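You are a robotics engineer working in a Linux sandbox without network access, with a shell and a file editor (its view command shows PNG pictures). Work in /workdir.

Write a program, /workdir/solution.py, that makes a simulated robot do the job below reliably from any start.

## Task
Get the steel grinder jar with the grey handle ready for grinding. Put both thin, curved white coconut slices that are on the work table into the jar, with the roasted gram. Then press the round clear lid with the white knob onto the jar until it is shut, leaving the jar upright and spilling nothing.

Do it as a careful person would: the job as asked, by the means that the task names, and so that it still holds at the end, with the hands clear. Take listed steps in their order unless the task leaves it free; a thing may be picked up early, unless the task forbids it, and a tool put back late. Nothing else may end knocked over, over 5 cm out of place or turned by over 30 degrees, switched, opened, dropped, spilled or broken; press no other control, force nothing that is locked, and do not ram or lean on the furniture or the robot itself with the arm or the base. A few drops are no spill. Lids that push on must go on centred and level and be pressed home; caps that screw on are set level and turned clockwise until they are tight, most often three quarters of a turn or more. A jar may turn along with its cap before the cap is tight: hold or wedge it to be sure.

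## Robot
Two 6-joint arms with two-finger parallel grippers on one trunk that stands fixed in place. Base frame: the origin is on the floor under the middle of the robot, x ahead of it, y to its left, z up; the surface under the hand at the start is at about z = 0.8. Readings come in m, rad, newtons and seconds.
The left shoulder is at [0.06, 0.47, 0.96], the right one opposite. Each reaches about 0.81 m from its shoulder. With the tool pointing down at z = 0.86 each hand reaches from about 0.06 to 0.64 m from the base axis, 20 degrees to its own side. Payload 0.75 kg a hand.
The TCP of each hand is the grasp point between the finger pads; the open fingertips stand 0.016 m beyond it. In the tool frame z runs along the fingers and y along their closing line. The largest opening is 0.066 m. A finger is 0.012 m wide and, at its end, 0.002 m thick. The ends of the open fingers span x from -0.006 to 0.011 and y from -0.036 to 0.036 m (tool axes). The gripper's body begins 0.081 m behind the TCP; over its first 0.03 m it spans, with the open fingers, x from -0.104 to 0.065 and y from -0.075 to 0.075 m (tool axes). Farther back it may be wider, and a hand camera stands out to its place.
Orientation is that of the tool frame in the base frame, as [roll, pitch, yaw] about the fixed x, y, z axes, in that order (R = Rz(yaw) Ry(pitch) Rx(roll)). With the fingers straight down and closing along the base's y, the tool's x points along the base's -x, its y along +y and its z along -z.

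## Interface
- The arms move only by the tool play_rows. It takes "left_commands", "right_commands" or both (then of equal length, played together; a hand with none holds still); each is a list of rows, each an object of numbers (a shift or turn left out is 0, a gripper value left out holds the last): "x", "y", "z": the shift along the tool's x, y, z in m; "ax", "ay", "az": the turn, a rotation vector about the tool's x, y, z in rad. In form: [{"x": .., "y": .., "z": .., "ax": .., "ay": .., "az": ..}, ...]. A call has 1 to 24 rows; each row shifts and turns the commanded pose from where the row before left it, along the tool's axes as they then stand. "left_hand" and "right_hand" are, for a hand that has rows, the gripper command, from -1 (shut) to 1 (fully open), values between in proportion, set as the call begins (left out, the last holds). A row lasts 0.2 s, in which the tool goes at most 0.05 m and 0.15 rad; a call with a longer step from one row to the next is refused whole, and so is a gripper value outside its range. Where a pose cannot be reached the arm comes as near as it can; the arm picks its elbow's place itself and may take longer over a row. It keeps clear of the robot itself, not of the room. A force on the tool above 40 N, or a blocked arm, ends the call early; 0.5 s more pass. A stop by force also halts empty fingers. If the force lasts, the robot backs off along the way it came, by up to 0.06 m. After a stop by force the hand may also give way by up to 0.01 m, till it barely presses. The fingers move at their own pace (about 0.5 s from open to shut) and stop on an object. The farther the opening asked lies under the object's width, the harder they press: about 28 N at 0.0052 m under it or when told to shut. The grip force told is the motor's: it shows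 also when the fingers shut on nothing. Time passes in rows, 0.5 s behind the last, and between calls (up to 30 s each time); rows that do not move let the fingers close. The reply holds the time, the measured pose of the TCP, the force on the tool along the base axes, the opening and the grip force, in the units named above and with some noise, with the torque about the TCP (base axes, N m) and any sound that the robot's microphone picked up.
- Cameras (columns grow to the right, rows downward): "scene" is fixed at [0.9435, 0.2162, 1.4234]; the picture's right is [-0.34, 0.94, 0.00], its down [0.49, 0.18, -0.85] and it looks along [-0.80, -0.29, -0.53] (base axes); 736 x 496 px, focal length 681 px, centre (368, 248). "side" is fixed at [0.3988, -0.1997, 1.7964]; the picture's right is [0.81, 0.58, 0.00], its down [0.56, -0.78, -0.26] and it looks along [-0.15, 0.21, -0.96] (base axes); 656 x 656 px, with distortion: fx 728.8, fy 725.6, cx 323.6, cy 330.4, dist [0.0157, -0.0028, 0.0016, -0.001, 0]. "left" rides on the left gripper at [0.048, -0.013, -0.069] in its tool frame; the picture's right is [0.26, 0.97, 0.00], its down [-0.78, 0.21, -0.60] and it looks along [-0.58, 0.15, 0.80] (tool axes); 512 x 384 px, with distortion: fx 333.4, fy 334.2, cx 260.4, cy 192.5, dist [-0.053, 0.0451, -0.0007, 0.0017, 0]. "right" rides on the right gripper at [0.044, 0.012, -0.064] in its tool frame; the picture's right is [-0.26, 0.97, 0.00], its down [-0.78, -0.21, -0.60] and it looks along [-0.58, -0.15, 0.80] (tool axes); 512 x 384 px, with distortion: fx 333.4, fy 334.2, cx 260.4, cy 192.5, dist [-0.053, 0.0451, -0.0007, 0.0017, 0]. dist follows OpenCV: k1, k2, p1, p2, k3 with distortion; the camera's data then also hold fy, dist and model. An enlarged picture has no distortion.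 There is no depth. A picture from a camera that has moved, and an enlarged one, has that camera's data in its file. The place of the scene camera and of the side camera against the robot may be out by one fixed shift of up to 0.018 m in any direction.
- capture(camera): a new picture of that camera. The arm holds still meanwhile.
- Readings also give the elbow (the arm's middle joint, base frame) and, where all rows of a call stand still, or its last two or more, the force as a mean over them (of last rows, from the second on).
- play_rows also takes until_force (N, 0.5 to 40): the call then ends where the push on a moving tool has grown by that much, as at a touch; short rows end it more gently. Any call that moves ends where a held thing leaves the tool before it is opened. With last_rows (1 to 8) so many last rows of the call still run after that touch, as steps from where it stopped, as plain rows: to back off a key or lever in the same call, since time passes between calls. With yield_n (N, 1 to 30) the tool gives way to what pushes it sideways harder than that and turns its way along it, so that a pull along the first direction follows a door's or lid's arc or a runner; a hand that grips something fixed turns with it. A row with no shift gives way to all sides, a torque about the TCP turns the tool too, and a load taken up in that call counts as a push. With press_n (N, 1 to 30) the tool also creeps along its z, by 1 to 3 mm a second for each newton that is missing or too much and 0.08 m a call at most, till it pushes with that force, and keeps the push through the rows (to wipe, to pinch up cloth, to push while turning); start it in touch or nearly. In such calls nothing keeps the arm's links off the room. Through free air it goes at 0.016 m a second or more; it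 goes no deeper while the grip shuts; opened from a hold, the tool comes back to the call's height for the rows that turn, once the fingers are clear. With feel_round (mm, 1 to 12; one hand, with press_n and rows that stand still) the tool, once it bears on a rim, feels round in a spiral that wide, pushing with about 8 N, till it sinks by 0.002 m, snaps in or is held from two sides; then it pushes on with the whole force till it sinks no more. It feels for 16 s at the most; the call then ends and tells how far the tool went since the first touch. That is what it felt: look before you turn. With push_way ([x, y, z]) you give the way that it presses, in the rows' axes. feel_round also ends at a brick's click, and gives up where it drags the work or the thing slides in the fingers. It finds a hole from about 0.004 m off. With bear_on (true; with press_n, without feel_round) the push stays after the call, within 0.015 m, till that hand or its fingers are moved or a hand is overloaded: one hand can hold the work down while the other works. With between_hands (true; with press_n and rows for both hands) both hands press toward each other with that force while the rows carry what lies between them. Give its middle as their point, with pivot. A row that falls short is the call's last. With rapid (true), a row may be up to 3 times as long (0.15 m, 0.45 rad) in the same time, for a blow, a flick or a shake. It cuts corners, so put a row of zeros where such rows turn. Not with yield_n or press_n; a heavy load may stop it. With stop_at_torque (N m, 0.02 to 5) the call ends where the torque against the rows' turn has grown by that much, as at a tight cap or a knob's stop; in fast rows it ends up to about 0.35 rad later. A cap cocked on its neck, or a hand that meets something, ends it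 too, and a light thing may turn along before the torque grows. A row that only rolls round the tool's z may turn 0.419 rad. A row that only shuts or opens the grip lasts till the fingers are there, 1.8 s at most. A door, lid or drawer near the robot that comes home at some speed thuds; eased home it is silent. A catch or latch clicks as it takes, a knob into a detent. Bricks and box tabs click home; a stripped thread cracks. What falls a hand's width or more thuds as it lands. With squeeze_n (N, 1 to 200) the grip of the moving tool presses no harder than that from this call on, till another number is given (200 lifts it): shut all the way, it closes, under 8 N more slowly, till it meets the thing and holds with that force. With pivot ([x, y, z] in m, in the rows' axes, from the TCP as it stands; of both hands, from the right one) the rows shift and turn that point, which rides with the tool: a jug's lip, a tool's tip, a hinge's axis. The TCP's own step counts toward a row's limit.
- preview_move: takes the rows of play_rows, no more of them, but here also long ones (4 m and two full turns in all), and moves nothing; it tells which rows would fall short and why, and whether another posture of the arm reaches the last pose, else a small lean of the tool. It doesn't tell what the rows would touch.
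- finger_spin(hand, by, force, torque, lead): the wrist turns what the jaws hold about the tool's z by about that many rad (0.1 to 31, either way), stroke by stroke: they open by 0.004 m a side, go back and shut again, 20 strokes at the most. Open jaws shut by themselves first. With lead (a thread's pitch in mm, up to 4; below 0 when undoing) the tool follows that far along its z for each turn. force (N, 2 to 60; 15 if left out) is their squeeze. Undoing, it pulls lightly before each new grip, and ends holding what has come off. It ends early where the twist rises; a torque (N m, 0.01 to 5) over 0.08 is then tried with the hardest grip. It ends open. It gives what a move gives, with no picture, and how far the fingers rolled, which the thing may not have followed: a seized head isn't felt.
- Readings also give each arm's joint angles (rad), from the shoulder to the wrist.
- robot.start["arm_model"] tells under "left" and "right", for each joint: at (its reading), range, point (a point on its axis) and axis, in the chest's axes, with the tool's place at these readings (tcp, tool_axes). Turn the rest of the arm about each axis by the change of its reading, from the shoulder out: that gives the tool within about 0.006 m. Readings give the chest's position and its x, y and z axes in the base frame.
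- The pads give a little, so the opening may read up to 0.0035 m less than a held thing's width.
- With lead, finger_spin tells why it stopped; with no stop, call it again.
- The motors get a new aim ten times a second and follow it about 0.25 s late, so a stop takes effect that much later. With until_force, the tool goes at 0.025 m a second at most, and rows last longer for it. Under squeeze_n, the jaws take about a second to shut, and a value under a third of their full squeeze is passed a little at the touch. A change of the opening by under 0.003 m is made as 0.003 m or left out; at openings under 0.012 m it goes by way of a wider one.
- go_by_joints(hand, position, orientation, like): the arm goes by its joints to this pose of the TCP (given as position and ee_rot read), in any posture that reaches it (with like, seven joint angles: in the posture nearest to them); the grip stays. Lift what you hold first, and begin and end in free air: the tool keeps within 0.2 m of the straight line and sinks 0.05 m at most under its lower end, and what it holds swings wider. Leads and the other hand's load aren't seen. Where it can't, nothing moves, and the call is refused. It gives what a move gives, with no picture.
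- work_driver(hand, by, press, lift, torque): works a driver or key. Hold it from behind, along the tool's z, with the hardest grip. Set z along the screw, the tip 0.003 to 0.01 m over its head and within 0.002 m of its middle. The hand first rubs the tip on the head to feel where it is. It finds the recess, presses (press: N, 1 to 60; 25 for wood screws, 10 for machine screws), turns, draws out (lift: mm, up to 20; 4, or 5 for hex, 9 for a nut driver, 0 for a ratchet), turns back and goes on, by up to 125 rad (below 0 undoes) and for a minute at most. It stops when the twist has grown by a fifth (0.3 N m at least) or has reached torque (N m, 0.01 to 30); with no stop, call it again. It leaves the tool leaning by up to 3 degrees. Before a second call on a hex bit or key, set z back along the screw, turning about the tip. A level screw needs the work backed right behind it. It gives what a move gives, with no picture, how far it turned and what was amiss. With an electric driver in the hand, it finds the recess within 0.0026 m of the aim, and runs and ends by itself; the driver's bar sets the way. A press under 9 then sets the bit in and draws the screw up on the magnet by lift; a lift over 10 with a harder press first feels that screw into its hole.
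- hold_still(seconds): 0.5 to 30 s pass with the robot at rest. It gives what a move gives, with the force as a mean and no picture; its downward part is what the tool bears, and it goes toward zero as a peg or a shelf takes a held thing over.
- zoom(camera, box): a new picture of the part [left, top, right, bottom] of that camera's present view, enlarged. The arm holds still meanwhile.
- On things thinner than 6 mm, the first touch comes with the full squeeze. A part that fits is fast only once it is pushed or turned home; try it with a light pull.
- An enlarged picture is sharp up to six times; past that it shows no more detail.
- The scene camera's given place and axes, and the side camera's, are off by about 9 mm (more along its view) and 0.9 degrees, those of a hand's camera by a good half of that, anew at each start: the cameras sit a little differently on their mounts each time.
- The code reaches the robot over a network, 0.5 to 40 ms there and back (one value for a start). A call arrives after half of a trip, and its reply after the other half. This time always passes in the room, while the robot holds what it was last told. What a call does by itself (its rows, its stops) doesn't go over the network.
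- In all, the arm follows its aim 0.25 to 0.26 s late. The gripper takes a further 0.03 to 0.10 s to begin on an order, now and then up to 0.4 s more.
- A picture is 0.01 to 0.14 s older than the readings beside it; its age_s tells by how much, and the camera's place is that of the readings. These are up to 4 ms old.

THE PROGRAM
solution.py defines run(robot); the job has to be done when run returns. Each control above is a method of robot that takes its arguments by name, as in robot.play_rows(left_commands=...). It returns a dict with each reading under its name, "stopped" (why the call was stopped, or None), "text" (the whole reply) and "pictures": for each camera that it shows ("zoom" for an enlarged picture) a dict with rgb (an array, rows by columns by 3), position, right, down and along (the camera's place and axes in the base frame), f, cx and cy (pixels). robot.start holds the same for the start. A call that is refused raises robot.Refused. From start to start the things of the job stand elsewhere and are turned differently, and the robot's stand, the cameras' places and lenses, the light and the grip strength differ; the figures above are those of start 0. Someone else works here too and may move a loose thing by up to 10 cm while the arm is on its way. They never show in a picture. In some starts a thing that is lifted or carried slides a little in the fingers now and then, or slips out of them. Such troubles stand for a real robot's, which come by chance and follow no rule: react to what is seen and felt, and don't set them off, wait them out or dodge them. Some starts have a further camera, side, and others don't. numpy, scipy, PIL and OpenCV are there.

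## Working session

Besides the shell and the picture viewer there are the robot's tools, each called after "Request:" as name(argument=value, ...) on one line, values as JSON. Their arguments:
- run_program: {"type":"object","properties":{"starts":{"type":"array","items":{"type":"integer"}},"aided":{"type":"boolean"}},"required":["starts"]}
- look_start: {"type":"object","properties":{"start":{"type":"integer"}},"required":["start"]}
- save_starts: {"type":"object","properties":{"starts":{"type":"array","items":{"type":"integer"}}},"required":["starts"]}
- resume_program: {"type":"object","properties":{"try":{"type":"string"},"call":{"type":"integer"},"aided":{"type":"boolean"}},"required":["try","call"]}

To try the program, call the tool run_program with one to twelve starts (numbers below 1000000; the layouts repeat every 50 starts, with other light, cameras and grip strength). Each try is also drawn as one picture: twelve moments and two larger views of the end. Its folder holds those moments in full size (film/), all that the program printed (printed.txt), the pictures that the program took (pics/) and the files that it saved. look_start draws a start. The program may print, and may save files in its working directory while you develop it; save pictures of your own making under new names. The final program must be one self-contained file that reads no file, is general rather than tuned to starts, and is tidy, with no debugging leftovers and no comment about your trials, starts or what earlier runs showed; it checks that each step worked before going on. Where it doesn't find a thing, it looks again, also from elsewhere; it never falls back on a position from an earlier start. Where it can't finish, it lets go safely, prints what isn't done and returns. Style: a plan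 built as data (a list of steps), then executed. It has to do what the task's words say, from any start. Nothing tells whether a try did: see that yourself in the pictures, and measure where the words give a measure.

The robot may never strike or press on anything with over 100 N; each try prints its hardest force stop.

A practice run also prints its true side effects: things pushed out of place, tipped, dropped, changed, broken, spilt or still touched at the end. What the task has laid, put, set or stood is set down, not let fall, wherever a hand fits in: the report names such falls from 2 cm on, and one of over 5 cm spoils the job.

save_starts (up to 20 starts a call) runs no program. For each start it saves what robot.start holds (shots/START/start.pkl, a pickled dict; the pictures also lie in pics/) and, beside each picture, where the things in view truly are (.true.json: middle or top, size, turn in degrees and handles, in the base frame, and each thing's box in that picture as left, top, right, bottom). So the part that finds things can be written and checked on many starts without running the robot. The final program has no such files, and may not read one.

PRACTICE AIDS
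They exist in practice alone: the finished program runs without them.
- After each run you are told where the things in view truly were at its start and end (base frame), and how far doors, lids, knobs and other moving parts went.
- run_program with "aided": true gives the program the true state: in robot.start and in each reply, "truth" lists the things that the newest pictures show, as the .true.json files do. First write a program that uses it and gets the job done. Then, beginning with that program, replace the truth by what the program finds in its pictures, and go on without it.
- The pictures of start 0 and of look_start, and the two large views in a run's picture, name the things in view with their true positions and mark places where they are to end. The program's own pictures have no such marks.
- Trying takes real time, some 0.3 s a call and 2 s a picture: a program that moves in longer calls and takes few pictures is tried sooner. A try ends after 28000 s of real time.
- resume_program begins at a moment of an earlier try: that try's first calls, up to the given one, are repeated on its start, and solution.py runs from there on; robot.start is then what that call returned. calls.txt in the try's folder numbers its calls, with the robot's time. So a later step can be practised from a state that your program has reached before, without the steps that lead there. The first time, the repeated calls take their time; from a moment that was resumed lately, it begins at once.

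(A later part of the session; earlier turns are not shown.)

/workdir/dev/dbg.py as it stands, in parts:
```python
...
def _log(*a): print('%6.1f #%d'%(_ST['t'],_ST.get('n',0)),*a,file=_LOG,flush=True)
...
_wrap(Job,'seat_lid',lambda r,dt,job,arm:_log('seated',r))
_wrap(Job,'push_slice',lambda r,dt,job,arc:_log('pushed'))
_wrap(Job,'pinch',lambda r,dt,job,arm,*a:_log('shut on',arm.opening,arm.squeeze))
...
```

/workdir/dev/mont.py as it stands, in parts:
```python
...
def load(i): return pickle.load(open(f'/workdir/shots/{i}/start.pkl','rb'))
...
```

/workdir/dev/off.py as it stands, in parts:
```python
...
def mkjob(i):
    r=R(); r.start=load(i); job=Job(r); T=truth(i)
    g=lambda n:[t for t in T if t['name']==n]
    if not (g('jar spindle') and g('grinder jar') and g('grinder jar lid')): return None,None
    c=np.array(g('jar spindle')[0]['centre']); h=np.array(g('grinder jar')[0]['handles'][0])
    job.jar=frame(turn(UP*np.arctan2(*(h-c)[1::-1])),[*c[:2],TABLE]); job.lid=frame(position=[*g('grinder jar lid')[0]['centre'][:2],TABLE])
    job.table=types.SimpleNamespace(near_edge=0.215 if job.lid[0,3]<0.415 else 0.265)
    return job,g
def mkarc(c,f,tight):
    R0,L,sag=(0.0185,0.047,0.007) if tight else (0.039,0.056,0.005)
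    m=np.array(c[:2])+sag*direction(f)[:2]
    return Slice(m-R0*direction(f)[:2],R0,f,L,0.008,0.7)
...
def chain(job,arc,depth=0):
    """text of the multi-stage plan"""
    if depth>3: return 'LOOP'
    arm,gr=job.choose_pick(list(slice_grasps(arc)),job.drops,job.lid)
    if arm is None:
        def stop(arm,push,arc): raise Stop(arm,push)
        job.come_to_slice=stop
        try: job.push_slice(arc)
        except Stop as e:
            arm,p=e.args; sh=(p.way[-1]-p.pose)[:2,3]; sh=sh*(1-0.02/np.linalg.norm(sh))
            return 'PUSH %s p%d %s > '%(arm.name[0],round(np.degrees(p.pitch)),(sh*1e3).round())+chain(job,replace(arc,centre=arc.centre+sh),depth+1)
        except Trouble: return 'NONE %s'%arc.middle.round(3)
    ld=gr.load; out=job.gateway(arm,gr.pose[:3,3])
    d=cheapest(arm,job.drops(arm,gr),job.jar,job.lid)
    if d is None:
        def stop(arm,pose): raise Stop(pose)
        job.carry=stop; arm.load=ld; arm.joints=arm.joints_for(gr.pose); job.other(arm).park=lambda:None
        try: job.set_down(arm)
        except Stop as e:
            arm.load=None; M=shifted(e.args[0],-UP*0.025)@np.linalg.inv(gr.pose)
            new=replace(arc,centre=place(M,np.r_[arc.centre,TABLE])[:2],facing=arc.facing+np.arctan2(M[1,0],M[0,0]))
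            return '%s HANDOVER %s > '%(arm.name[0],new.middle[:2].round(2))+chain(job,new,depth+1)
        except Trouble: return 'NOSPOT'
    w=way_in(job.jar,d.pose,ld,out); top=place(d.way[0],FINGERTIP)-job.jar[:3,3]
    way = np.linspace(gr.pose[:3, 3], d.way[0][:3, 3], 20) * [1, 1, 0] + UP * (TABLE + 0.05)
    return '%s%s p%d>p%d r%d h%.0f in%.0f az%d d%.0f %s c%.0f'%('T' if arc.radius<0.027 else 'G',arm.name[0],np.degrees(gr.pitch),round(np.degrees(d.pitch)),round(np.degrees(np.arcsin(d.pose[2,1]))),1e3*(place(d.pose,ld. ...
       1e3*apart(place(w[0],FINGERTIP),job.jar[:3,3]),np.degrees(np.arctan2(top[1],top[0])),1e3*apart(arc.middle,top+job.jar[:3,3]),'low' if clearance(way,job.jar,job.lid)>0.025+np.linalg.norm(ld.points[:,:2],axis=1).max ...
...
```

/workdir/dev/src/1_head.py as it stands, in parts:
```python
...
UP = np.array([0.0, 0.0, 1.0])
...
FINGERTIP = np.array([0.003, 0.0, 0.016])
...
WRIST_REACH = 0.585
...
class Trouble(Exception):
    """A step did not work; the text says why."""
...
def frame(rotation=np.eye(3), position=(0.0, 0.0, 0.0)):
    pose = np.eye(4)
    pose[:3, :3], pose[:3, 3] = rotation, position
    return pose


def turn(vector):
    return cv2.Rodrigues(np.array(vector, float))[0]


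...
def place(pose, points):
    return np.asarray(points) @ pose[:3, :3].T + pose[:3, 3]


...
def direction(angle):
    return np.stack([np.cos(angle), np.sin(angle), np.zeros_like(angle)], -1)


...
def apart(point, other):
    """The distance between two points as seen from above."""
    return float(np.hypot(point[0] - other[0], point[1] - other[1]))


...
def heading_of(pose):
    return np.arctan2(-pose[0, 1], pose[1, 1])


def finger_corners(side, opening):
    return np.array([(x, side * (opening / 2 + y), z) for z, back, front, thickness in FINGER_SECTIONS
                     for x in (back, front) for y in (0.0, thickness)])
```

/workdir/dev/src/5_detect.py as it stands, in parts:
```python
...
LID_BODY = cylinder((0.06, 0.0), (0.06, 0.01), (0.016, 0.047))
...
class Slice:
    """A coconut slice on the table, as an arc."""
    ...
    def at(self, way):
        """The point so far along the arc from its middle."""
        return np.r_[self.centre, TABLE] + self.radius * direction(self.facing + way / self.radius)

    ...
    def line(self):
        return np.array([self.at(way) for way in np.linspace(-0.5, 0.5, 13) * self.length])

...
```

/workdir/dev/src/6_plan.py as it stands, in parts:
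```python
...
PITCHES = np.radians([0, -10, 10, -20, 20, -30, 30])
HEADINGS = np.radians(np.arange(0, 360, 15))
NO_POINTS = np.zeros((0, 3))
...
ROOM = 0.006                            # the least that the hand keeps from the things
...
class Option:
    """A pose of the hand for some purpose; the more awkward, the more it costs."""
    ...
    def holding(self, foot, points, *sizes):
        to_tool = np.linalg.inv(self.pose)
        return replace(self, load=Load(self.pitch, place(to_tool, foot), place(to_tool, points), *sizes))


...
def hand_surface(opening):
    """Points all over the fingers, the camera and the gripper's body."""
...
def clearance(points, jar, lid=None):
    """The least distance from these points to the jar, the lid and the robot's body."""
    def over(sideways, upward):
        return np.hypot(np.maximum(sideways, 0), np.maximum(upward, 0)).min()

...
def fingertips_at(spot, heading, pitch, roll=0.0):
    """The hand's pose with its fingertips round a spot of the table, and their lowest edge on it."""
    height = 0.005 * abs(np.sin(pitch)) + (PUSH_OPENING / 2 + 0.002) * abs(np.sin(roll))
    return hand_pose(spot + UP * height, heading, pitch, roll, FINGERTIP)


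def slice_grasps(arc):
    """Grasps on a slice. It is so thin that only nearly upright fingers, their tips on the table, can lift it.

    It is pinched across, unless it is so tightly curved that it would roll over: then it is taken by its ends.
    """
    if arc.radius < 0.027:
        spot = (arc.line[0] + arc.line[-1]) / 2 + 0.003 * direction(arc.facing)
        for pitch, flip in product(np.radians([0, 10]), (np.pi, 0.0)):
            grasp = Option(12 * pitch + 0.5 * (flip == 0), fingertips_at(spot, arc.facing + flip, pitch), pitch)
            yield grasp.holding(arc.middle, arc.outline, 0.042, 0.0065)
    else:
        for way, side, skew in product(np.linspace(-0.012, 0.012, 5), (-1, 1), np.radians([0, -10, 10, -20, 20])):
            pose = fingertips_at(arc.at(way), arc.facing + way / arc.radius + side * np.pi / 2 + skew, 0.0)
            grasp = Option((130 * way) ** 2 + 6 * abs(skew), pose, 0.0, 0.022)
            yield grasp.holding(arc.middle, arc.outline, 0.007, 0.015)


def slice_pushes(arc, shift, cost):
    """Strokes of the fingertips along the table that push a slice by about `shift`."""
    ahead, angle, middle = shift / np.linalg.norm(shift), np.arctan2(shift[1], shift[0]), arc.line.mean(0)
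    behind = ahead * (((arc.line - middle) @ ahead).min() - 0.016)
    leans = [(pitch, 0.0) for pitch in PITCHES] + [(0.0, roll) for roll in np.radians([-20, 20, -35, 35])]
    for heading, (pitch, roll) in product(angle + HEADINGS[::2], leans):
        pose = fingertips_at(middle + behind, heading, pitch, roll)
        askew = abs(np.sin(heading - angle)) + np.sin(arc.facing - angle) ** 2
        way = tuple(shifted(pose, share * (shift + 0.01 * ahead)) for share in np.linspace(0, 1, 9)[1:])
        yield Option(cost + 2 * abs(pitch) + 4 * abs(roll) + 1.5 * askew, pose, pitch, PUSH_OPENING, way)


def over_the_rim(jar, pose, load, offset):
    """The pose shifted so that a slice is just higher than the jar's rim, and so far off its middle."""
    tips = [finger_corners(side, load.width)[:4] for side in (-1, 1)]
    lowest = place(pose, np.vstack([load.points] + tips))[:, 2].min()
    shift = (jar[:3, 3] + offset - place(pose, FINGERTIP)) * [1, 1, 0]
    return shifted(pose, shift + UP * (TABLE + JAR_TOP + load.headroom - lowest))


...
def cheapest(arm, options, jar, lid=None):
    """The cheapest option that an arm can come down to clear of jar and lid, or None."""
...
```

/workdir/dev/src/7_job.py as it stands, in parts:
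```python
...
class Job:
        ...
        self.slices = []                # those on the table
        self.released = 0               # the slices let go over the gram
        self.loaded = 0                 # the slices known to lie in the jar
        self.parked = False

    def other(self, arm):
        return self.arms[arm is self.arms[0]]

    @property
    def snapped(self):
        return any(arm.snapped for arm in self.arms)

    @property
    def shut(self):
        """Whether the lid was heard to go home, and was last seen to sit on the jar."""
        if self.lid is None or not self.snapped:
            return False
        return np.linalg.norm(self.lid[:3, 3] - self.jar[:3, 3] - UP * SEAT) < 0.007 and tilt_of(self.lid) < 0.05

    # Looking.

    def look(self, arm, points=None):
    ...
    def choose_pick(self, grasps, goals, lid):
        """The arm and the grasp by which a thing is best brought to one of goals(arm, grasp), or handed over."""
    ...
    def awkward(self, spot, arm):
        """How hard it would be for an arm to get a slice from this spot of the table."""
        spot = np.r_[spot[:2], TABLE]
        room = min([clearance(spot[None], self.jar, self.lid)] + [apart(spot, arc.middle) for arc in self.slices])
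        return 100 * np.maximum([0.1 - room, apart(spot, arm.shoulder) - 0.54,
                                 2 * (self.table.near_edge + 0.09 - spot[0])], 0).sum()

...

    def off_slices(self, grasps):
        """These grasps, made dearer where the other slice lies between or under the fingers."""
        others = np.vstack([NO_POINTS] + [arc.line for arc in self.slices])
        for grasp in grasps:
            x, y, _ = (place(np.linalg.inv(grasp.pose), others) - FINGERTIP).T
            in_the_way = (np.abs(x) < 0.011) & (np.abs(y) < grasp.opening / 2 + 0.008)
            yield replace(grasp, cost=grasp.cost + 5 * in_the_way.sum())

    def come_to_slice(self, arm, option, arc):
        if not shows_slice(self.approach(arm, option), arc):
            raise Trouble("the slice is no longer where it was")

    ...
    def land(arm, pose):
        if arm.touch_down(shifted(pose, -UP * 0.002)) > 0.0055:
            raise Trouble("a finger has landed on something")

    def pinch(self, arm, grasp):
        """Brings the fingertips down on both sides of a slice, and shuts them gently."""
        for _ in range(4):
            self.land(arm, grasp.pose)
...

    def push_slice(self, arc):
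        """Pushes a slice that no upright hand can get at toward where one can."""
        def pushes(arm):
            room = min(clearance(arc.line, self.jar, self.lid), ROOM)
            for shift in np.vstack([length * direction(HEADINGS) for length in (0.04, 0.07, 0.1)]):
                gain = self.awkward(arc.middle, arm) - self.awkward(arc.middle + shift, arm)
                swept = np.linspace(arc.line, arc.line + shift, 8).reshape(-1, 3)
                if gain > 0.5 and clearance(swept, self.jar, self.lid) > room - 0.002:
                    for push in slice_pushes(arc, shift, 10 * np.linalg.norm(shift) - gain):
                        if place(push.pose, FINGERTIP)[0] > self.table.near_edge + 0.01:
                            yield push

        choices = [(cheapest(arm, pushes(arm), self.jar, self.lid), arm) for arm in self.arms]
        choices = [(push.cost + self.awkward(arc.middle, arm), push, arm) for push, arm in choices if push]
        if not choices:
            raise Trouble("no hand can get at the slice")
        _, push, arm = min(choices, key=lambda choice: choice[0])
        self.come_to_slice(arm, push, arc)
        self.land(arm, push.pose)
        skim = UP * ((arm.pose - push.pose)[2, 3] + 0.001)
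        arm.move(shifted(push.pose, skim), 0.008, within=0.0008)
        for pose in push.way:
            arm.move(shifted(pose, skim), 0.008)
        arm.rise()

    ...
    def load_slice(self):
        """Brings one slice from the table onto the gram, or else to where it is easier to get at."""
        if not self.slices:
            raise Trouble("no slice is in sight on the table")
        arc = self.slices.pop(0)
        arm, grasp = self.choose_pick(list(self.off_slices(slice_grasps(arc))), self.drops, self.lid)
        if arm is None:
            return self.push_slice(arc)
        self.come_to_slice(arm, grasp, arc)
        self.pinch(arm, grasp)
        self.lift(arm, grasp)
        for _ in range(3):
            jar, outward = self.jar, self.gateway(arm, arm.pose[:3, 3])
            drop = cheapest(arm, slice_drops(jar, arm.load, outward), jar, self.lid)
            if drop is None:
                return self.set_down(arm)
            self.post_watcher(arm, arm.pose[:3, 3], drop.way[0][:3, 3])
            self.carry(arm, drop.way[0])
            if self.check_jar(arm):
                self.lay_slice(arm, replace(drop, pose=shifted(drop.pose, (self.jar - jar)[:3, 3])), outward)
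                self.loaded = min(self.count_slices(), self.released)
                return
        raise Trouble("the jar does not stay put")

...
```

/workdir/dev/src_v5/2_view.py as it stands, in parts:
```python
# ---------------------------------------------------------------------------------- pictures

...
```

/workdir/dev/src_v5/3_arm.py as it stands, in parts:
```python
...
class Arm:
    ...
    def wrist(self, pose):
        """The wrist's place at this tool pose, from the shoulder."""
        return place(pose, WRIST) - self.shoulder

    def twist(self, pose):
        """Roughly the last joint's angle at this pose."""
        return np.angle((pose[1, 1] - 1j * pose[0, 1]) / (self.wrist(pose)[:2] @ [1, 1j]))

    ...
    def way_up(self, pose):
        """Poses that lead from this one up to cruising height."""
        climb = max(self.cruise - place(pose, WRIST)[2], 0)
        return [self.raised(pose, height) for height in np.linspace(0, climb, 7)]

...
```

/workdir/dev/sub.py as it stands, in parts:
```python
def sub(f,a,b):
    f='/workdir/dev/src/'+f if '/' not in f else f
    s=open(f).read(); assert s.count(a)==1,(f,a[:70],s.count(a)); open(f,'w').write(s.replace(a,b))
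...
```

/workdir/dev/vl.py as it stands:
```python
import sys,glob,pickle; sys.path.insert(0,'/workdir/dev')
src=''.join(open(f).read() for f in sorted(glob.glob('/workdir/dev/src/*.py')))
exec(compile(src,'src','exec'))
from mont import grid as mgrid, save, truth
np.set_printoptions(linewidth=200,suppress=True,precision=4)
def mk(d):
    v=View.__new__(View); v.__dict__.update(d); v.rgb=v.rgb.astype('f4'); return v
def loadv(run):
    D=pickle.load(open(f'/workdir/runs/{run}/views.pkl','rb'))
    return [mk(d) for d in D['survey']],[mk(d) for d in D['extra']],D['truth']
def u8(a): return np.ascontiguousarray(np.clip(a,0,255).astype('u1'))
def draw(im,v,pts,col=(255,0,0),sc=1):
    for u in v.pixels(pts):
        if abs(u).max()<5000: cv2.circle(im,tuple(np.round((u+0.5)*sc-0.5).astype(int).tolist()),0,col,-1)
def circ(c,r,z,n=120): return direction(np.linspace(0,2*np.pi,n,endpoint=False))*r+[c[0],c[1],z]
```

View /workdir/runs/047_start25/film.png

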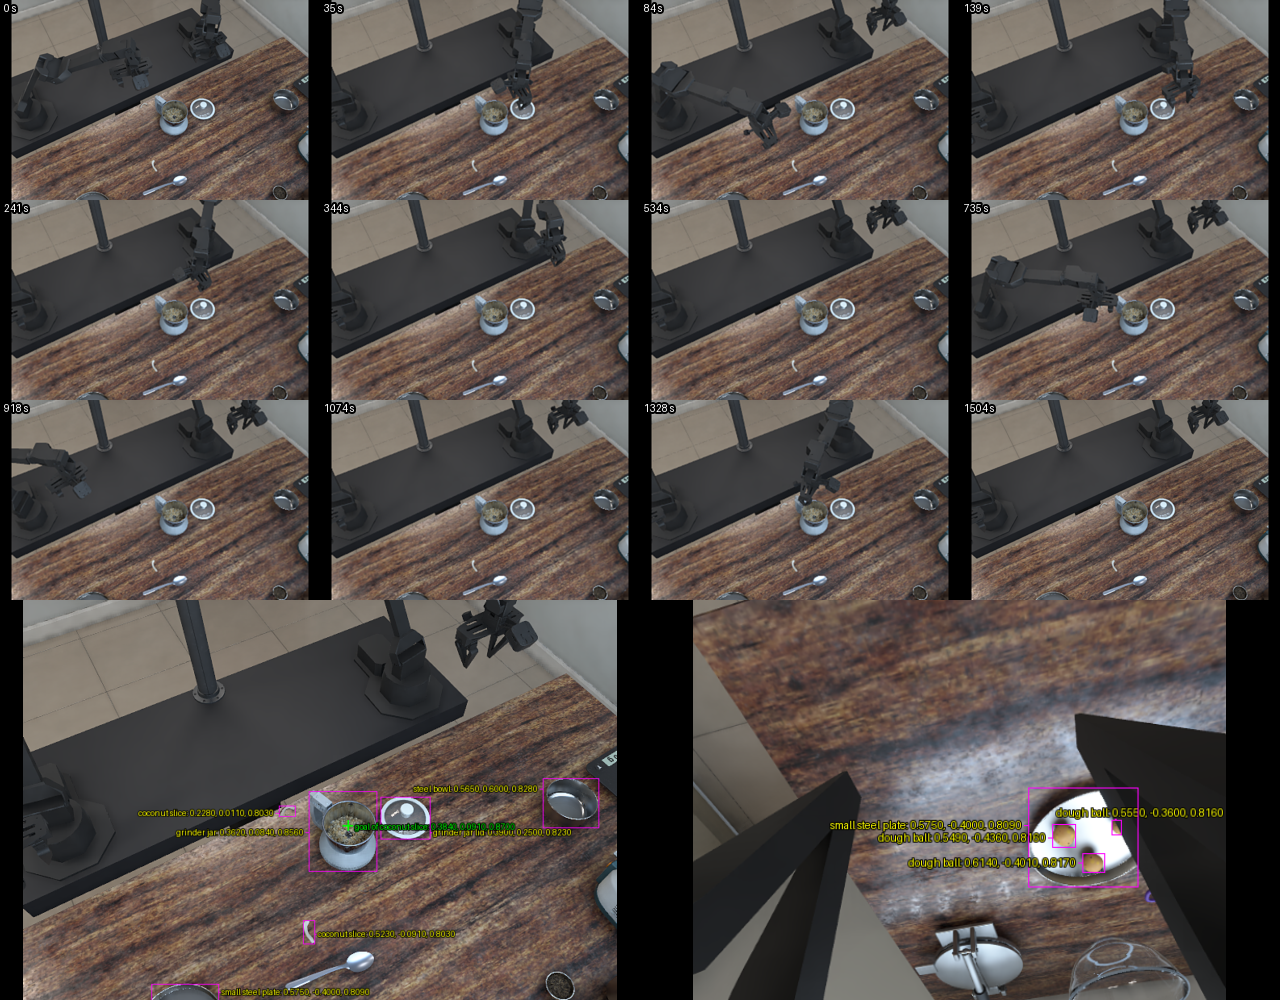

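```bash
cd /workdir
cat > /tmp/ls.py <<'E'
exec(open('dev/off.py').read().split("if __name__")[0])
for i in range(30):
    job,g=mkjob(i)
    if job is None: print(i,'missing'); continue
    print(i,'jar',job.jar[:2,3].round(3),int(np.degrees(np.arctan2(job.jar[1,0],job.jar[0,0]))),'lid',job.lid[:2,3].round(2),[( 'T' if t['size'][0]<0.047 else 'G',t['centre'][:2],'rel',(np.array(t['centre'][:2])-job.lid[:2,3]).round(2).tolist(),round(apart(t['centre'],job.jar[:3,3]),3)) for t in g('coconut slice')])
E
OMP_NUM_THREADS=1 python3 /tmp/ls.py; cat dev/off2.py
```

```text
0 jar [0.317 0.03 ] -168 lid [0.39 0.2 ] [('G', [0.488, -0.195], 'rel', [0.1, -0.4], 0.283), ('T', [0.281, -0.123], 'rel', [-0.11, -0.32], 0.157)]
1 jar [0.363 0.091] 9 lid [0.39 0.25] [('G', [0.4, -0.024], 'rel', [0.01, -0.27], 0.121), ('T', [0.29, -0.095], 'rel', [-0.1, -0.34], 0.2)]
2 jar [0.364 0.002] -2 lid [0.39 0.15] [('G', [0.428, -0.155], 'rel', [0.04, -0.3], 0.17), ('T', [0.305, -0.11], 'rel', [-0.09, -0.26], 0.127)]
3 jar [0.323 0.042] 2 lid [0.44 0.2 ] [('G', [0.434, -0.074], 'rel', [-0.01, -0.27], 0.161), ('T', [0.372, -0.153], 'rel', [-0.07, -0.35], 0.201)]
4 jar [0.268 0.014] -2 lid [0.39 0.2 ] [('G', [0.469, -0.041], 'rel', [0.08, -0.24], 0.208), ('T', [0.25, -0.143], 'rel', [-0.14, -0.34], 0.158)]
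5 jar [0.36 0.1 ] 0 lid [0.44 0.25] [('G', [0.478, -0.08], 'rel', [0.04, -0.33], 0.215), ('T', [0.42, -0.163], 'rel', [-0.02, -0.41], 0.27)]
6 jar [0.36 0.05] 0 lid [0.44 0.2 ] [('G', [0.444, -0.089], 'rel', [0.0, -0.29], 0.162), ('T', [0.284, -0.122], 'rel', [-0.16, -0.32], 0.188)]
7 missing
8 jar [ 0.327 -0.007] 4 lid [0.44 0.15] [('G', [0.425, -0.105], 'rel', [-0.02, -0.26], 0.139), ('T', [0.513, -0.165], 'rel', [0.07, -0.32], 0.244)]
9 jar [0.378 0.092] -3 lid [0.44 0.25] [('G', [0.488, -0.102], 'rel', [0.05, -0.35], 0.223), ('T', [0.378, -0.19], 'rel', [-0.06, -0.44], 0.282)]
10 jar [0.31 0.05] 0 lid [0.39 0.2 ] [('G', [0.519, -0.123], 'rel', [0.13, -0.32], 0.271), ('T', [0.367, -0.072], 'rel', [-0.02, -0.27], 0.135)]
11 jar [0.282 0.042] 2 lid [0.39 0.2 ] [('G', [0.378, -0.192], 'rel', [-0.01, -0.39], 0.253), ('T', [0.351, -0.085], 'rel', [-0.04, -0.29], 0.145)]
12 jar [0.435 0.068] 14 lid [0.39 0.25] [('G', [0.45, -0.175], 'rel', [0.06, -0.42], 0.243), ('T', [0.33, -0.119], 'rel', [-0.06, -0.37], 0.214)]
13 jar [0.322 0.032] -3 lid [0.39 0.2 ] [('G', [0.399, -0.2], 'rel', [0.01, -0.4], 0.244), ('T', [0.458, -0.082], 'rel', [0.07, -0.28], 0.177)]
14 jar [ 0.43  -0.018] -52 lid [0.39 0.2 ] [('G', [0.465, -0.186], 'rel', [0.08, -0.39], 0.172), ('T', [0.287, -0.211], 'rel', [-0.1, -0.41], 0.24)]
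15 missing
16 jar [0.281 0.054] -86 lid [0.39 0.2 ] [('G', [0.51, -0.063], 'rel', [0.12, -0.26], 0.257), ('T', [0.251, -0.197], 'rel', [-0.14, -0.4], 0.253)]
17 jar [0.293 0.049] 1 lid [0.39 0.2 ] [('G', [0.476, -0.035], 'rel', [0.09, -0.24], 0.201), ('T', [0.419, -0.204], 'rel', [0.03, -0.4], 0.283)]
18 jar [0.326 0.051] -2 lid [0.39 0.2 ] [('G', [0.344, -0.224], 'rel', [-0.05, -0.42], 0.276), ('T', [0.345, -0.146], 'rel', [-0.05, -0.35], 0.198)]
19 jar [0.363 0.103] -177 lid [0.39 0.25] [('G', [0.401, -0.132], 'rel', [0.01, -0.38], 0.238), ('T', [0.296, -0.12], 'rel', [-0.09, -0.37], 0.233)]
20 jar [0.392 0.027] 5 lid [0.39 0.2 ] [('G', [0.54, -0.151], 'rel', [0.15, -0.35], 0.231), ('T', [0.275, -0.214], 'rel', [-0.12, -0.41], 0.268)]
21 jar [0.411 0.108] -1 lid [0.39 0.25] [('G', [0.413, -0.071], 'rel', [0.02, -0.32], 0.179), ('T', [0.316, -0.138], 'rel', [-0.07, -0.39], 0.264)]
22 jar [0.34 0.06] 1 lid [0.39 0.2 ] [('G', [0.436, -0.186], 'rel', [0.05, -0.39], 0.264), ('T', [0.361, -0.057], 'rel', [-0.03, -0.26], 0.119)]
23 jar [0.274 0.091] -102 lid [0.39 0.25] [('G', [0.416, 0.072], 'rel', [0.03, -0.18], 0.143), ('T', [0.403, 0.008], 'rel', [0.01, -0.24], 0.153)]
24 jar [ 0.297 -0.045] 91 lid [0.39 0.15] [('G', [0.49, -0.144], 'rel', [0.1, -0.29], 0.217), ('T', [0.27, -0.151], 'rel', [-0.12, -0.3], 0.109)]
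25 jar [0.384 0.091] -163 lid [0.39 0.25] [('G', [0.523, -0.091], 'rel', [0.13, -0.34], 0.229), ('T', [0.228, 0.011], 'rel', [-0.16, -0.24], 0.175)]
26 jar [0.31 0.1 ] 0 lid [0.39 0.25] [('G', [0.407, -0.014], 'rel', [0.02, -0.26], 0.15), ('T', [0.386, -0.162], 'rel', [-0.0, -0.41], 0.273)]
27 jar [ 0.455 -0.008] -88 lid [0.39 0.15] [('G', [0.411, -0.23], 'rel', [0.02, -0.38], 0.226), ('T', [0.286, -0.255], 'rel', [-0.1, -0.4], 0.299)]
28 jar [0.287 0.057] -2 lid [0.39 0.2 ] [('G', [0.377, -0.058], 'rel', [-0.01, -0.26], 0.146), ('T', [0.282, -0.077], 'rel', [-0.11, -0.28], 0.134)]
29 jar [0.31 0.1 ] 0 lid [0.39 0.25] [('G', [0.373, -0.006], 'rel', [-0.02, -0.26], 0.123), ('T', [0.26, -0.078], 'rel', [-0.13, -0.33], 0.185)]
exec(open('dev/off.py').read().split("def work")[0])
def work(k):
    rnd=np.random.default_rng(k); 
    while True:
        i=int(rnd.integers(30)); job,g=mkjob(i)
        if job is None: continue
        t=g('coconut slice')[0]; out=job.gateway(job.arms[1],np.array(t['centre']))
        a=np.arctan2(out[1],out[0])+rnd.normal()*0.45; r=rnd.uniform(0.072,0.14)
        tight=rnd.random()<0.66
        arc=mkarc(job.jar[:3,3]+r*direction(a),rnd.uniform(0,6.28),tight)
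        if clearance(arc.outline,job.jar,job.lid)>0.0 and arc.outline[:,0].min()>job.table.near_edge: break
    return k,i,r,tight,chain(job,arc)
if __name__=='__main__':
    cv2.setNumThreads(1)
    with Pool(2) as p: R=p.map(work,range(int(sys.argv[1])))
    for k,i,r,t,c in sorted(R,key=lambda x:x[2]):
        if 'NONE' in c or 'LOOP' in c or len(sys.argv)>2: print(k,i,'r%.0f'%(r*1e3),'T' if t else 'G',c[:130])
    import collections
    print(collections.Counter((c.count('PUSH'),'NONE' in c or 'LOOP' in c) for *_,c in R))
```

```bash
cd /workdir; cp -r dev/src dev/src_v6; python3 - <<'E'
import sys; sys.path.insert(0,'dev')
from sub import *
f='dev/src/6_plan.py'
s=open(f).read()
a=s.index('def slice_grasps(arc):'); b=s.index('def slice_pushes(')
s=s[:a]+'''def cross_grasps(arc):
    """Grasps across a slice. It is so thin that only upright fingers, their tips on the table, can lift it."""
    for way, side, skew in product(np.linspace(-0.012, 0.012, 5), (-1, 1), np.radians([0, -10, 10, -20, 20])):
        pose = fingertips_at(arc.at(way), arc.facing + way / arc.radius + side * np.pi / 2 + skew, 0.0)
        grasp = Option((130 * way) ** 2 + 6 * abs(skew), pose, 0.0, 0.022)
        yield grasp.holding(arc.middle, arc.outline, 0.007, 0.015)


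def end_grasps(arc):
    """Grasps on both ends of a slice so tightly curved that, pinched across, it would roll over."""
    spot = (arc.line[0] + arc.line[-1]) / 2 + 0.003 * direction(arc.facing)
    for pitch, flip in product(np.radians([0, 10]), (np.pi, 0.0)):
        grasp = Option(12 * pitch + 0.5 * (flip == 0), fingertips_at(spot, arc.facing + flip, pitch), pitch)
        yield grasp.holding(arc.middle, arc.outline, 0.042, 0.0065)


'''+s[b:]
open(f,'w').write(s)
f='dev/src/5_detect.py'
sub(f,'''    @property
    def middle(self):''','''    @property
    def tight(self):
        return self.radius < 0.027

    @property
    def middle(self):''')
f='dev/src/7_job.py'
s=open(f).read()
a=s.index('    def off_slices('); b=s.index('    def come_to_slice(')
s=s[:a]+'''    def choose_grasp(self, grasps):
        """The arm and the grasp for a slice, with the fingertips on the table and off the other slice if may be."""
        others, rated = np.vstack([NO_POINTS] + [arc.line for arc in self.slices]), []
        for grasp in grasps:
            x, y, _ = (place(np.linalg.inv(grasp.pose), others) - FINGERTIP).T
            in_the_way = (np.abs(x) < 0.011) & (np.abs(y) < grasp.opening / 2 + 0.008)
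            overhang = self.table.near_edge + 0.003 - place(grasp.pose, fingertips(grasp.opening))[:, 0].min()
            rated.append(replace(grasp, cost=grasp.cost + 5 * in_the_way.sum() + 600 * max(overhang, 0)))
        return self.choose_pick(rated, self.drops, self.lid)

'''+s[b:]
s=s.replace('''    def push_slice(self, arc):
        """Pushes a slice that no upright hand can get at toward where one can."""
''','''    def choose_push(self, arc):
        """The arm and the stroke that push a slice toward where an upright hand can get at it."""
''')
s=s.replace('''        choices = [(push.cost + self.awkward(arc.middle, arm), push, arm) for push, arm in choices if push]
        if not choices:
            raise Trouble("no hand can get at the slice")
        _, push, arm = min(choices, key=lambda choice: choice[0])
        self.come_to_slice(arm, push, arc)
''','''        choices = [(push.cost + self.awkward(arc.middle, arm), arm, push) for push, arm in choices if push]
        return min(choices, key=lambda choice: choice[0], default=(None, None, None))[1:]

    def push_slice(self, arm, push, arc):
        self.come_to_slice(arm, push, arc)
''')
s=s.replace('''        arm, grasp = self.choose_pick(list(self.off_slices(slice_grasps(arc))), self.drops, self.lid)
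        if arm is None:
            return self.push_slice(arc)
''','''        arm, grasp = self.choose_grasp(end_grasps(arc) if arc.tight else cross_grasps(arc))
        if arm is None:
            arm, push = self.choose_push(arc)
            if arm is not None:
                return self.push_slice(arm, push, arc)
            arm, grasp = self.choose_grasp(cross_grasps(arc))
        if arm is None:
            raise Trouble("no hand can get at the slice")
''')
open(f,'w').write(s)
sub('dev/src/1_head.py','''# ---------------------------------------------------------------------------------- pictures''','''def fingertips(opening):
    return np.vstack([finger_corners(side, opening)[:4] for side in (-1, 1)])


# ---------------------------------------------------------------------------------- pictures''')
sub('dev/src/6_plan.py','''    tips = [finger_corners(side, load.width)[:4] for side in (-1, 1)]
    lowest = place(pose, np.vstack([load.points] + tips))[:, 2].min()''','''    lowest = place(pose, np.vstack([load.points, fingertips(load.width)]))[:, 2].min()''')
f='dev/off.py'
s=open(f).read()
a=s.index("    arm,gr=job.choose_pick("); b=s.index("    ld=gr.load;")
s=s[:a]+'''    arm,gr=job.choose_grasp(end_grasps(arc) if arc.tight else cross_grasps(arc))
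    if arm is None:
        arm,p=job.choose_push(arc)
        if arm:
            sh=(p.way[-1]-p.pose)[:2,3]; sh=sh*(1-0.02/np.linalg.norm(sh))
            return 'PUSH %s p%d r%d %s > '%(arm.name[0],round(np.degrees(p.pitch)),round(np.degrees(np.arcsin(p.pose[2,1]))),(sh*1e3).round())+chain(job,replace(arc,centre=arc.centre+sh),depth+1)
        arm,gr=job.choose_grasp(cross_grasps(arc))
        if arm is None: return 'NONE %s'%arc.middle.round(3)
'''+s[b:]
s=s.replace("%('T' if arc.radius<0.027 else 'G',","%(('T' if ld.width>.02 else 'TX') if arc.tight else 'G',")
open(f,'w').write(s)
sub('dev/dbg.py',"lambda r,dt,job,arc:_log('pushed')","lambda r,dt,job,*a:_log('pushed')")
E
cat > dev/off3.py <<'E'
exec(open('dev/off.py').read().split("def work")[0])
def case(k):
    rnd=np.random.default_rng(k)
    while True:
        i=int(rnd.integers(30)); job,g=mkjob(i)
        if job is None: continue
        job.jar=frame(turn(UP*(rnd.uniform(0,6.28) if rnd.random()<0.4 else 0))@job.jar[:3,:3],job.jar[:3,3]+np.r_[rnd.normal(size=2)*0.01,0])
        if clearance(place(job.lid,LID_BODY),job.jar)<0.002: continue
        job.table.near_edge+=rnd.normal()*0.003
        tight=rnd.random()<0.6
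        c=job.lid[:2,3]+[rnd.uniform(-.17,.16),rnd.uniform(-.45,-.18)]
        arc=mkarc(c,rnd.uniform(0,6.28),tight)
        if apart(c,job.jar[:3,3])>0.1 and clearance(arc.outline,job.jar,job.lid)>0.01 and c[0]>job.table.near_edge+0.01: return job,arc,i
def work(k):
    job,arc,i=case(k)
    return k,i,arc.middle[:2].round(3),round(apart(arc.middle,job.jar[:3,3]),3),round(arc.middle[0]-job.table.near_edge,3),arc.tight,chain(job,arc)
if __name__=='__main__':
    cv2.setNumThreads(1)
    with Pool(2) as p: R=p.map(work,range(int(sys.argv[1])),1)
    for *a,c in R:
        if 'NONE' in c or 'LOOP' in c or 'TX' in c or 'NOSPOT' in c or len(sys.argv)>2: print(*a,c[:150])
    import collections
    print(collections.Counter((c.count('PUSH'),c.count('HANDOVER'),'HIGH' in c,'NONE' in c or 'LOOP' in c) for *_,c in R))
E
time OMP_NUM_THREADS=1 python3 dev/off3.py 200
```

```text
Traceback (most recent call last):
  File "<stdin>", line 75, in <module>
  File "/workdir/dev/sub.py", line 3, in sub
    s=open(f).read(); assert s.count(a)==1,(f,a[:70],s.count(a)); open(f,'w').write(s.replace(a,b))
                             ^^^^^^^^^^^^^
AssertionError: ('dev/src/1_head.py', '# --------------------------------------------------------------------', 0)
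multiprocessing.pool.RemoteTraceback: 
"""
Traceback (most recent call last):
  File "/workdir/dev/off3.py", line 16, in work
    return k,i,arc.middle[:2].round(3),round(apart(arc.middle,job.jar[:3,3]),3),round(arc.middle[0]-job.table.near_edge,3),arc.tight,chain(job,arc)
                                                                                                                                     ~~~~~^^^^^^^^^
  File "<string>", line 22, in chain
NameError: name 'slice_grasps' is not defined. Did you mean: 'slice_drops'?
"""

The above exception was the direct cause of the following exception:

Traceback (most recent call last):
  File "/workdir/dev/off3.py", line 19, in <module>
    with Pool(2) as p: R=p.map(work,range(int(sys.argv[1])),1)
                         ~~~~~^^^^^^^^^^^^^^^^^^^^^^^^^^^^^^^^
NameError: name 'slice_grasps' is not defined

real	0m3.639s
user	0m4.867s
sys	0m1.166s
```

```bash
cd /workdir; tail -8 dev/src/1_head.py; python3 - <<'E'
import sys; sys.path.insert(0,'dev')
from sub import *
s=open('dev/src/1_head.py').read().rstrip('\n')
open('dev/src/1_head.py','w').write(s+'''


def fingertips(opening):
    return np.vstack([finger_corners(side, opening)[:4] for side in (-1, 1)])


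''')
sub('dev/src/6_plan.py','''    tips = [finger_corners(side, load.width)[:4] for side in (-1, 1)]
    lowest = place(pose, np.vstack([load.points] + tips))[:, 2].min()''','''    lowest = place(pose, np.vstack([load.points, fingertips(load.width)]))[:, 2].min()''')
f='dev/off.py'
s=open(f).read()
a=s.index("    arm,gr=job.choose_pick("); b=s.index("    ld=gr.load;")
s=s[:a]+'''    arm,gr=job.choose_grasp(end_grasps(arc) if arc.tight else cross_grasps(arc))
    if arm is None:
        arm,p=job.choose_push(arc)
        if arm:
            sh=(p.way[-1]-p.pose)[:2,3]; sh=sh*(1-0.02/np.linalg.norm(sh))
            return 'PUSH %s p%d r%d %s > '%(arm.name[0],round(np.degrees(p.pitch)),round(np.degrees(np.arcsin(p.pose[2,1]))),(sh*1e3).round())+chain(job,replace(arc,centre=arc.centre+sh),depth+1)
        arm,gr=job.choose_grasp(cross_grasps(arc))
        if arm is None: return 'NONE %s'%arc.middle.round(3)
'''+s[b:]
s=s.replace("%('T' if arc.radius<0.027 else 'G',","%(('T' if ld.width>.02 else 'TX') if arc.tight else 'G',")
open(f,'w').write(s)
sub('dev/dbg.py',"lambda r,dt,job,arc:_log('pushed')","lambda r,dt,job,*a:_log('pushed')")
E
head -3 dev/src/2_view.py; time OMP_NUM_THREADS=1 python3 dev/off3.py 200
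```

```text
    return np.arctan2(-pose[0, 1], pose[1, 1])


def finger_corners(side, opening):
    return np.array([(x, side * (opening / 2 + y), z) for z, back, front, thickness in FINGER_SECTIONS
                     for x in (back, front) for y in (0.0, thickness)])


# ---------------------------------------------------------------------------------- pictures

@dataclass
34 1 [0.506 0.042] 0.129 0.289 False NONE [0.506 0.042 0.8  ]
107 18 [ 0.463 -0.015] 0.157 0.248 True NONE [ 0.463 -0.015  0.8  ]
126 9 [0.533 0.053] 0.173 0.265 True NONE [0.533 0.053 0.8  ]
157 1 [ 0.233 -0.01 ] 0.175 0.02 False NONE [ 0.233 -0.01   0.8  ]
Counter({(0, 0, False, False): 142, (1, 0, False, False): 37, (0, 0, True, False): 6, (0, 1, False, False): 5, (0, 0, False, True): 4, (1, 0, True, False): 2, (2, 1, False, False): 1, (2, 0, False, False): 1, (1, 1, False, False): 1, (2, 0, True, False): 1})
real	2m34.291s
user	4m55.674s
sys	0m0.655s
```

```bash
cd /workdir; cat > /tmp/dg.py <<'E'
exec(open('dev/off3.py').read().split("def work")[0])
import collections
for k in (34,107,126,157):
    job,arc,i=case(k)
    print(k,'jar',job.jar[:2,3].round(3),int(np.degrees(np.arctan2(job.jar[1,0],job.jar[0,0]))),'lid',job.lid[:2,3],'slice',arc.middle.round(3),int(np.degrees(arc.facing)),'edge',round(job.table.near_edge,3),'clear',round(clearance(arc.line,job.jar,job.lid),3),[ (round(job.awkward(arc.middle,a),1),round(apart(arc.middle,a.shoulder),3)) for a in job.arms])
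    for arm in job.arms:
        C=collections.Counter()
        for shift in np.vstack([length * direction(HEADINGS) for length in (0.04, 0.07, 0.1)]):
            gain = job.awkward(arc.middle, arm) - job.awkward(arc.middle + shift, arm)
            swept = np.linspace(arc.line, arc.line + shift, 8).reshape(-1, 3)
            if gain>0.5 and clearance(swept,job.jar,job.lid)>0.004:
                C['shifts']+=1
                for p in slice_pushes(arc,shift,0):
                    poses=p.pose,p.way[0],p.way[-1]
                    st=max(np.linalg.norm(arm.wrist(q)+UP*0.02) for q in poses)
                    if place(p.pose,FINGERTIP)[0]<job.table.near_edge+0.01: C['edge']+=1
                    elif st>WRIST_REACH-0.003: C['stretch']+=1
                    elif not all(abs(arm.twist(q))<2.9 for q in poses): C['twist']+=1
                    elif min(clearance(place(q,hand_surface(p.opening)),job.jar,job.lid) for q in (p.pose,*p.way))<ROOM: C['clear']+=1
                    elif clearance(np.vstack([place(q,hand_surface(p.opening)) for q in arm.way_up(p.pose)]),job.jar,job.lid)<ROOM: C['wayup']+=1
                    else: C['joints']+=1
        print('  ',arm.name,dict(C))
E
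OMP_NUM_THREADS=1 python3 /tmp/dg.py
```

```text
Traceback (most recent call last):
  File "/tmp/dg.py", line 1, in <module>
    exec(open('dev/off3.py').read().split("def work")[0])
    ~~~~^^^^^^^^^^^^^^^^^^^^^^^^^^^^^^^^^^^^^^^^^^^^^^^^^
  File "<string>", line 1
    exec(open('dev/off.py').read().split("
                                         ^
SyntaxError: unterminated string literal (detected at line 1)
```

```bash
cd /workdir; sed -i '1s/.*/exec(open("dev\/off3.py").read().split("\\ndef work")[0])/' /tmp/dg.py; OMP_NUM_THREADS=1 python3 /tmp/dg.py
```

```text
34 jar [0.389 0.096] 9 lid [0.39 0.25] slice [0.506 0.042 0.8  ] 187 edge 0.217 clear 0.031 [(np.float64(12.2), 0.618), (np.float64(18.3), 0.679)]
   left {'shifts': 3, 'stretch': 328, 'clear': 62, 'twist': 6}
   right {'shifts': 29, 'stretch': 3792, 'clear': 32, 'twist': 4}
107 jar [0.321 0.05 ] -31 lid [0.39 0.2 ] slice [ 0.463 -0.015  0.8  ] 317 edge 0.216 clear 0.014 [(np.float64(16.0), 0.631), (np.float64(13.7), 0.608)]
   left {'shifts': 24, 'stretch': 2643, 'clear': 480, 'twist': 45}
   right {'shifts': 29, 'stretch': 3032, 'clear': 726, 'twist': 70}
126 jar [0.371 0.115] -3 lid [0.44 0.25] slice [0.533 0.053 0.8  ] 190 edge 0.268 clear 0.039 [(np.float64(15.1), 0.631), (np.float64(22.5), 0.705)]
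   left {'shifts': 46, 'stretch': 5321, 'clear': 679, 'twist': 72}
   right {'shifts': 39, 'stretch': 5148}
157 jar [0.36 0.11] 9 lid [0.39 0.25] slice [ 0.233 -0.01   0.8  ] 309 edge 0.213 clear 0.055 [(np.float64(16.0), 0.51), (np.float64(16.0), 0.492)]
   left {'shifts': 29, 'edge': 3828}
   right {'shifts': 28, 'edge': 3696}
```

```bash
cd /workdir; python3 - <<'E'
import sys; sys.path.insert(0,'dev')
from sub import *
f='dev/src/7_job.py'
s=open(f).read()
a=s.index('    def choose_push('); b=s.index('    def push_slice(')
s=s[:a]+'''    def choose_push(self, arc):
        """The arm and the stroke that push a slice toward where an upright hand can get at it."""
        def awkward(spot):
            return min(self.awkward(spot, arm) for arm in self.arms)

        room, pushes = min(clearance(arc.line, self.jar, self.lid), ROOM), []
        for shift in np.vstack([length * direction(HEADINGS) for length in (0.04, 0.07, 0.1)]):
            gain = awkward(arc.middle) - awkward(arc.middle + shift)
            swept = np.linspace(arc.line, arc.line + shift, 8).reshape(-1, 3)
            if gain > 0.5 and clearance(swept, self.jar, self.lid) > room - 0.002:
                pushes += slice_pushes(arc, shift, 10 * np.linalg.norm(shift) - gain)
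        pushes = [push for push in pushes if place(push.pose, FINGERTIP)[0] > self.table.near_edge + 0.003]
        choices = [(arm, cheapest(arm, pushes, self.jar, self.lid)) for arm in self.arms]
        return min((each for each in choices if each[1]), key=lambda each: each[1].cost, default=(None, None))

'''+s[b:]
s=s.replace('''            raise Trouble("a finger has landed on something")

    def pinch''','''            raise Trouble("a finger has landed on something")
        if arm.pose[2, 3] < pose[2, 3] - 0.005:
            raise Trouble("the fingertips have missed the table")

    def pinch''')
open(f,'w').write(s)
sub('dev/src/6_plan.py','''    leans = [(pitch, 0.0) for pitch in PITCHES] + [(0.0, roll) for roll in np.radians([-20, 20, -35, 35])]
    for heading, (pitch, roll) in product(angle + HEADINGS[::2], leans):''','''    leans = np.radians([(pitch, 0) for pitch in range(-30, 41, 10)] + [(0, roll) for roll in (-20, 20, -35, 35)]
                       + [(pitch, roll) for pitch in (-25, 25) for roll in (-25, 25)])
    for heading, (pitch, roll) in product(angle + HEADINGS[::2], leans):''')
E
cat > /tmp/dg2.py <<'E'
exec(open("dev/off3.py").read().split("\ndef work")[0])
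for k in (34,107,126,157):
    job,arc,i=case(k); t=time.time(); print(k,chain(job,arc),round(time.time()-t))
job,g=mkjob(25); job.jar=frame(turn(UP*np.radians(-164)),[.3803,.0852,.8]); job.lid[:2,3]=.3889,.242; job.table.near_edge=.2121
f=np.radians(200); arc=Slice(np.array([.2173,.0121])-.018*direction(f)[:2],.018,f,.046,.007,.4); print(chain(job,arc))
E
OMP_NUM_THREADS=1 python3 /tmp/dg2.py
```

```text
34 NONE [0.506 0.042 0.8  ] 1
107 PUSH r p40 r0 [-64. -64.] > PUSH r p20 r0 [ 64. -64.] > Tr p0>p10 r0 h13 in23 az-90 d150 low c6 4
126 PUSH r p40 r0 [-15.  26.] > NONE [0.518 0.079 0.8  ] 3
157 PUSH r p-30 r0 [ 45. -78.] > Gr p0>p30 r10 h25 in26 az-105 d73 low c8 2
NONE [0.217 0.012 0.8  ]
```

```bash
cd /workdir; cat > /tmp/dg3.py <<'E'
exec(open("dev/off3.py").read().split("\ndef work")[0])
job,g=mkjob(25); print(job.jar[:2,3], g('coconut slice')); job.jar=frame(turn(UP*np.radians(-164)),[.3803,.0852,.8]); job.lid[:2,3]=.3889,.242; job.table.near_edge=.2121
V=pickle.load(open('runs/047_start25/views.pkl','rb'))
f=np.radians(200); arc=Slice(np.array([.2173,.0121])-.018*direction(f)[:2],.018,f,.046,.007,.4)
far=frame(position=[5,5,0])
for gr in list(end_grasps(arc))+list(cross_grasps(arc))[::1]:
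    P=place(gr.pose,hand_surface(gr.opening))
    c=clearance(P,job.jar,job.lid)
    if c>0 or gr.opening>0.03: print(round(np.degrees(heading_of(gr.pose))),round(gr.cost,1),'clear',round(c,4),'trunk',round(clearance(P,far),4),[(round(np.linalg.norm(a.wrist(gr.pose)+UP*.02),3),round(a.twist(gr.pose),2)) for a in job.arms])
E
OMP_NUM_THREADS=1 python3 /tmp/dg3.py; cat dev/e21.py | head -60; grep -v "^ *[0-9.]* #[0-9]*      [lr] " runs/044*/log.txt | tail -30
```

```text
[0.384 0.091] [{'name': 'coconut slice', 'centre': [0.523, -0.091, 0.803], 'size': [0.052, 0.018, 0.01], 'yaw': -23.0, 'tilt': 34, 'foot_top_z': [0.793, 0.812], 'box': [347, 397, 361, 426]}, {'name': 'coconut slice', 'centre': [0.228, 0.011, 0.803], 'size': [0.043, 0.024, 0.005], 'yaw': 110.0, 'tilt': 8, 'foot_top_z': [0.797, 0.808], 'box': [317, 255, 337, 268]}]
20 0.0 clear 0.0 trunk 0.0025 [(np.float64(0.49), np.float64(1.56)), (np.float64(0.521), np.float64(-0.89))]
-160 0.5 clear 0.0 trunk 0.0 [(np.float64(0.49), np.float64(-1.57)), (np.float64(0.517), np.float64(2.25))]
20 2.1 clear 0.0 trunk 0.0 [(np.float64(0.491), np.float64(1.64)), (np.float64(0.498), np.float64(-0.95))]
-160 2.6 clear 0.0 trunk 0.0 [(np.float64(0.491), np.float64(-1.64)), (np.float64(0.541), np.float64(2.3))]

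def _preview(arm,pose):
    step=gap(np.eye(4),np.linalg.inv(arm.command)@pose)
    r=arm.robot.preview_move(**{arm.name+'_commands':[dict(zip(("x","y","z","ax","ay","az"),step.tolist()))]})
    return r
def _exp(robot):
    job=Job(robot); arm=job.arms[1]; job.arms[0].park()
    arm.move(hand_pose([0.3,-0.2,1.0],0.0))
    r=_preview(arm,hand_pose([0.3,-0.2,0.85],0.0)); _log({k:v for k,v in r.items() if k!='pictures'})
    seen={}
    for pitch in (0,10,-10,-30,30):
      for heading in range(-150,181,30):
        out=[]
        for x,y in ((0.22,-0.18),(0.22,-0.3),(0.22,-0.1),(0.22,0.0),(0.25,-0.18),(0.25,-0.3),(0.28,-0.3),(0.28,-0.18)):
            P=hand_pose([x,y,0.8],np.radians(heading),np.radians(pitch),point=FINGERTIP)
            j=arm.joints_for(P)
            try: t=_preview(arm,P)['text']
            except robot.Refused as e: t='REF '+str(e)
            import re
            key=re.sub(r'[-\d.]+','#',t); k=seen.setdefault(key,(len(seen),t))[0]
            out.append('%d%s'%(k,'' if j is not None else '*'))
        _log(pitch,heading,*out)
    for k,t in seen.values(): _log(k,t)
    _log(arm.limits, arm.points, arm.axes, arm.rest)
_run=_exp
_KEEP=False
   9.0 #436 30 0 3 3 3 3 3 3 3 3
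   9.0 #444 30 30 2 2* 2 2 3 3* 5* 3*
   9.0 #452 30 60 2* 4* 2* 2* 5* 3* 3* 5*
   9.0 #460 30 90 2 2 2 2 3 3 3 3
   9.0 #468 30 120 3 3 3 3 3 3 3 3
   9.0 #476 30 150 3 3 3 3 3 3 3 3
   9.0 #484 30 180 3 3 3 3 3 3 3 3
   9.0 #484 0 right hand would fall short: row 1 (row 1: joint 6 at its end (1 is at the shoulder); short by 0.045 m and 0.576 rad; another posture of the arm reaches the last pose)
   9.0 #484 1 right hand would fall short: row 1 (row 1: joint 6 at its end (1 is at the shoulder); short by 0.008 m and 0.087 rad; no clear posture reaches the last pose from here; it does with the tool turned by [0.14, 0.227, 0.0] rad about the base axes)
   9.0 #484 2 right hand would fall short: row 1 (row 1: the arm would meet the robot's body; short by 0.008 m and 0.07 rad; no clear posture reaches the last pose from here; it does with the tool turned by [0.14, 0.227, 0.0] rad about the base axes)
   9.0 #484 3 every row is in reach
   9.0 #484 4 right hand would fall short: row 1 (row 1: the arm would meet the robot's body; short by 0.047 m and 0.524 rad; no clear posture reaches the last pose from here)
   9.0 #484 5 right hand would fall short: row 1 (row 1: the arm can't take that pose from this posture; short by 0.016 m and 0.052 rad; another posture of the arm reaches the last pose)
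   9.0 #484 [[-3.0543  3.0543]
 [-1.8151  1.2217]
 [ 0.0349  3.1067]
 [-3.0543  3.0543]
 [-1.8326  2.1991]
 [-3.0543  3.0543]] [[ 0.0599 -0.4702  0.912 ]
 [ 0.0599 -0.4702  0.9601]
 [ 0.1131 -0.3794  1.2473]
 [ 0.2095 -0.215   1.308 ]
 [ 0.2576 -0.1328  1.3383]
 [ 0.257  -0.1336  1.2335]] [[ 0.      0.      1.    ]
 [-0.8627  0.5057  0.    ]
 [-0.8627  0.5057  0.    ]
 [ 0.4819  0.8221  0.3033]
 [-0.8629  0.5053  0.0013]
 [-0.0058 -0.0073 -1.    ]] [1.0406 0.1552 1.1074 0.0014 1.8883 1.0388]
   9.0 #484 real time 45.05555081367493 23:15:18
```

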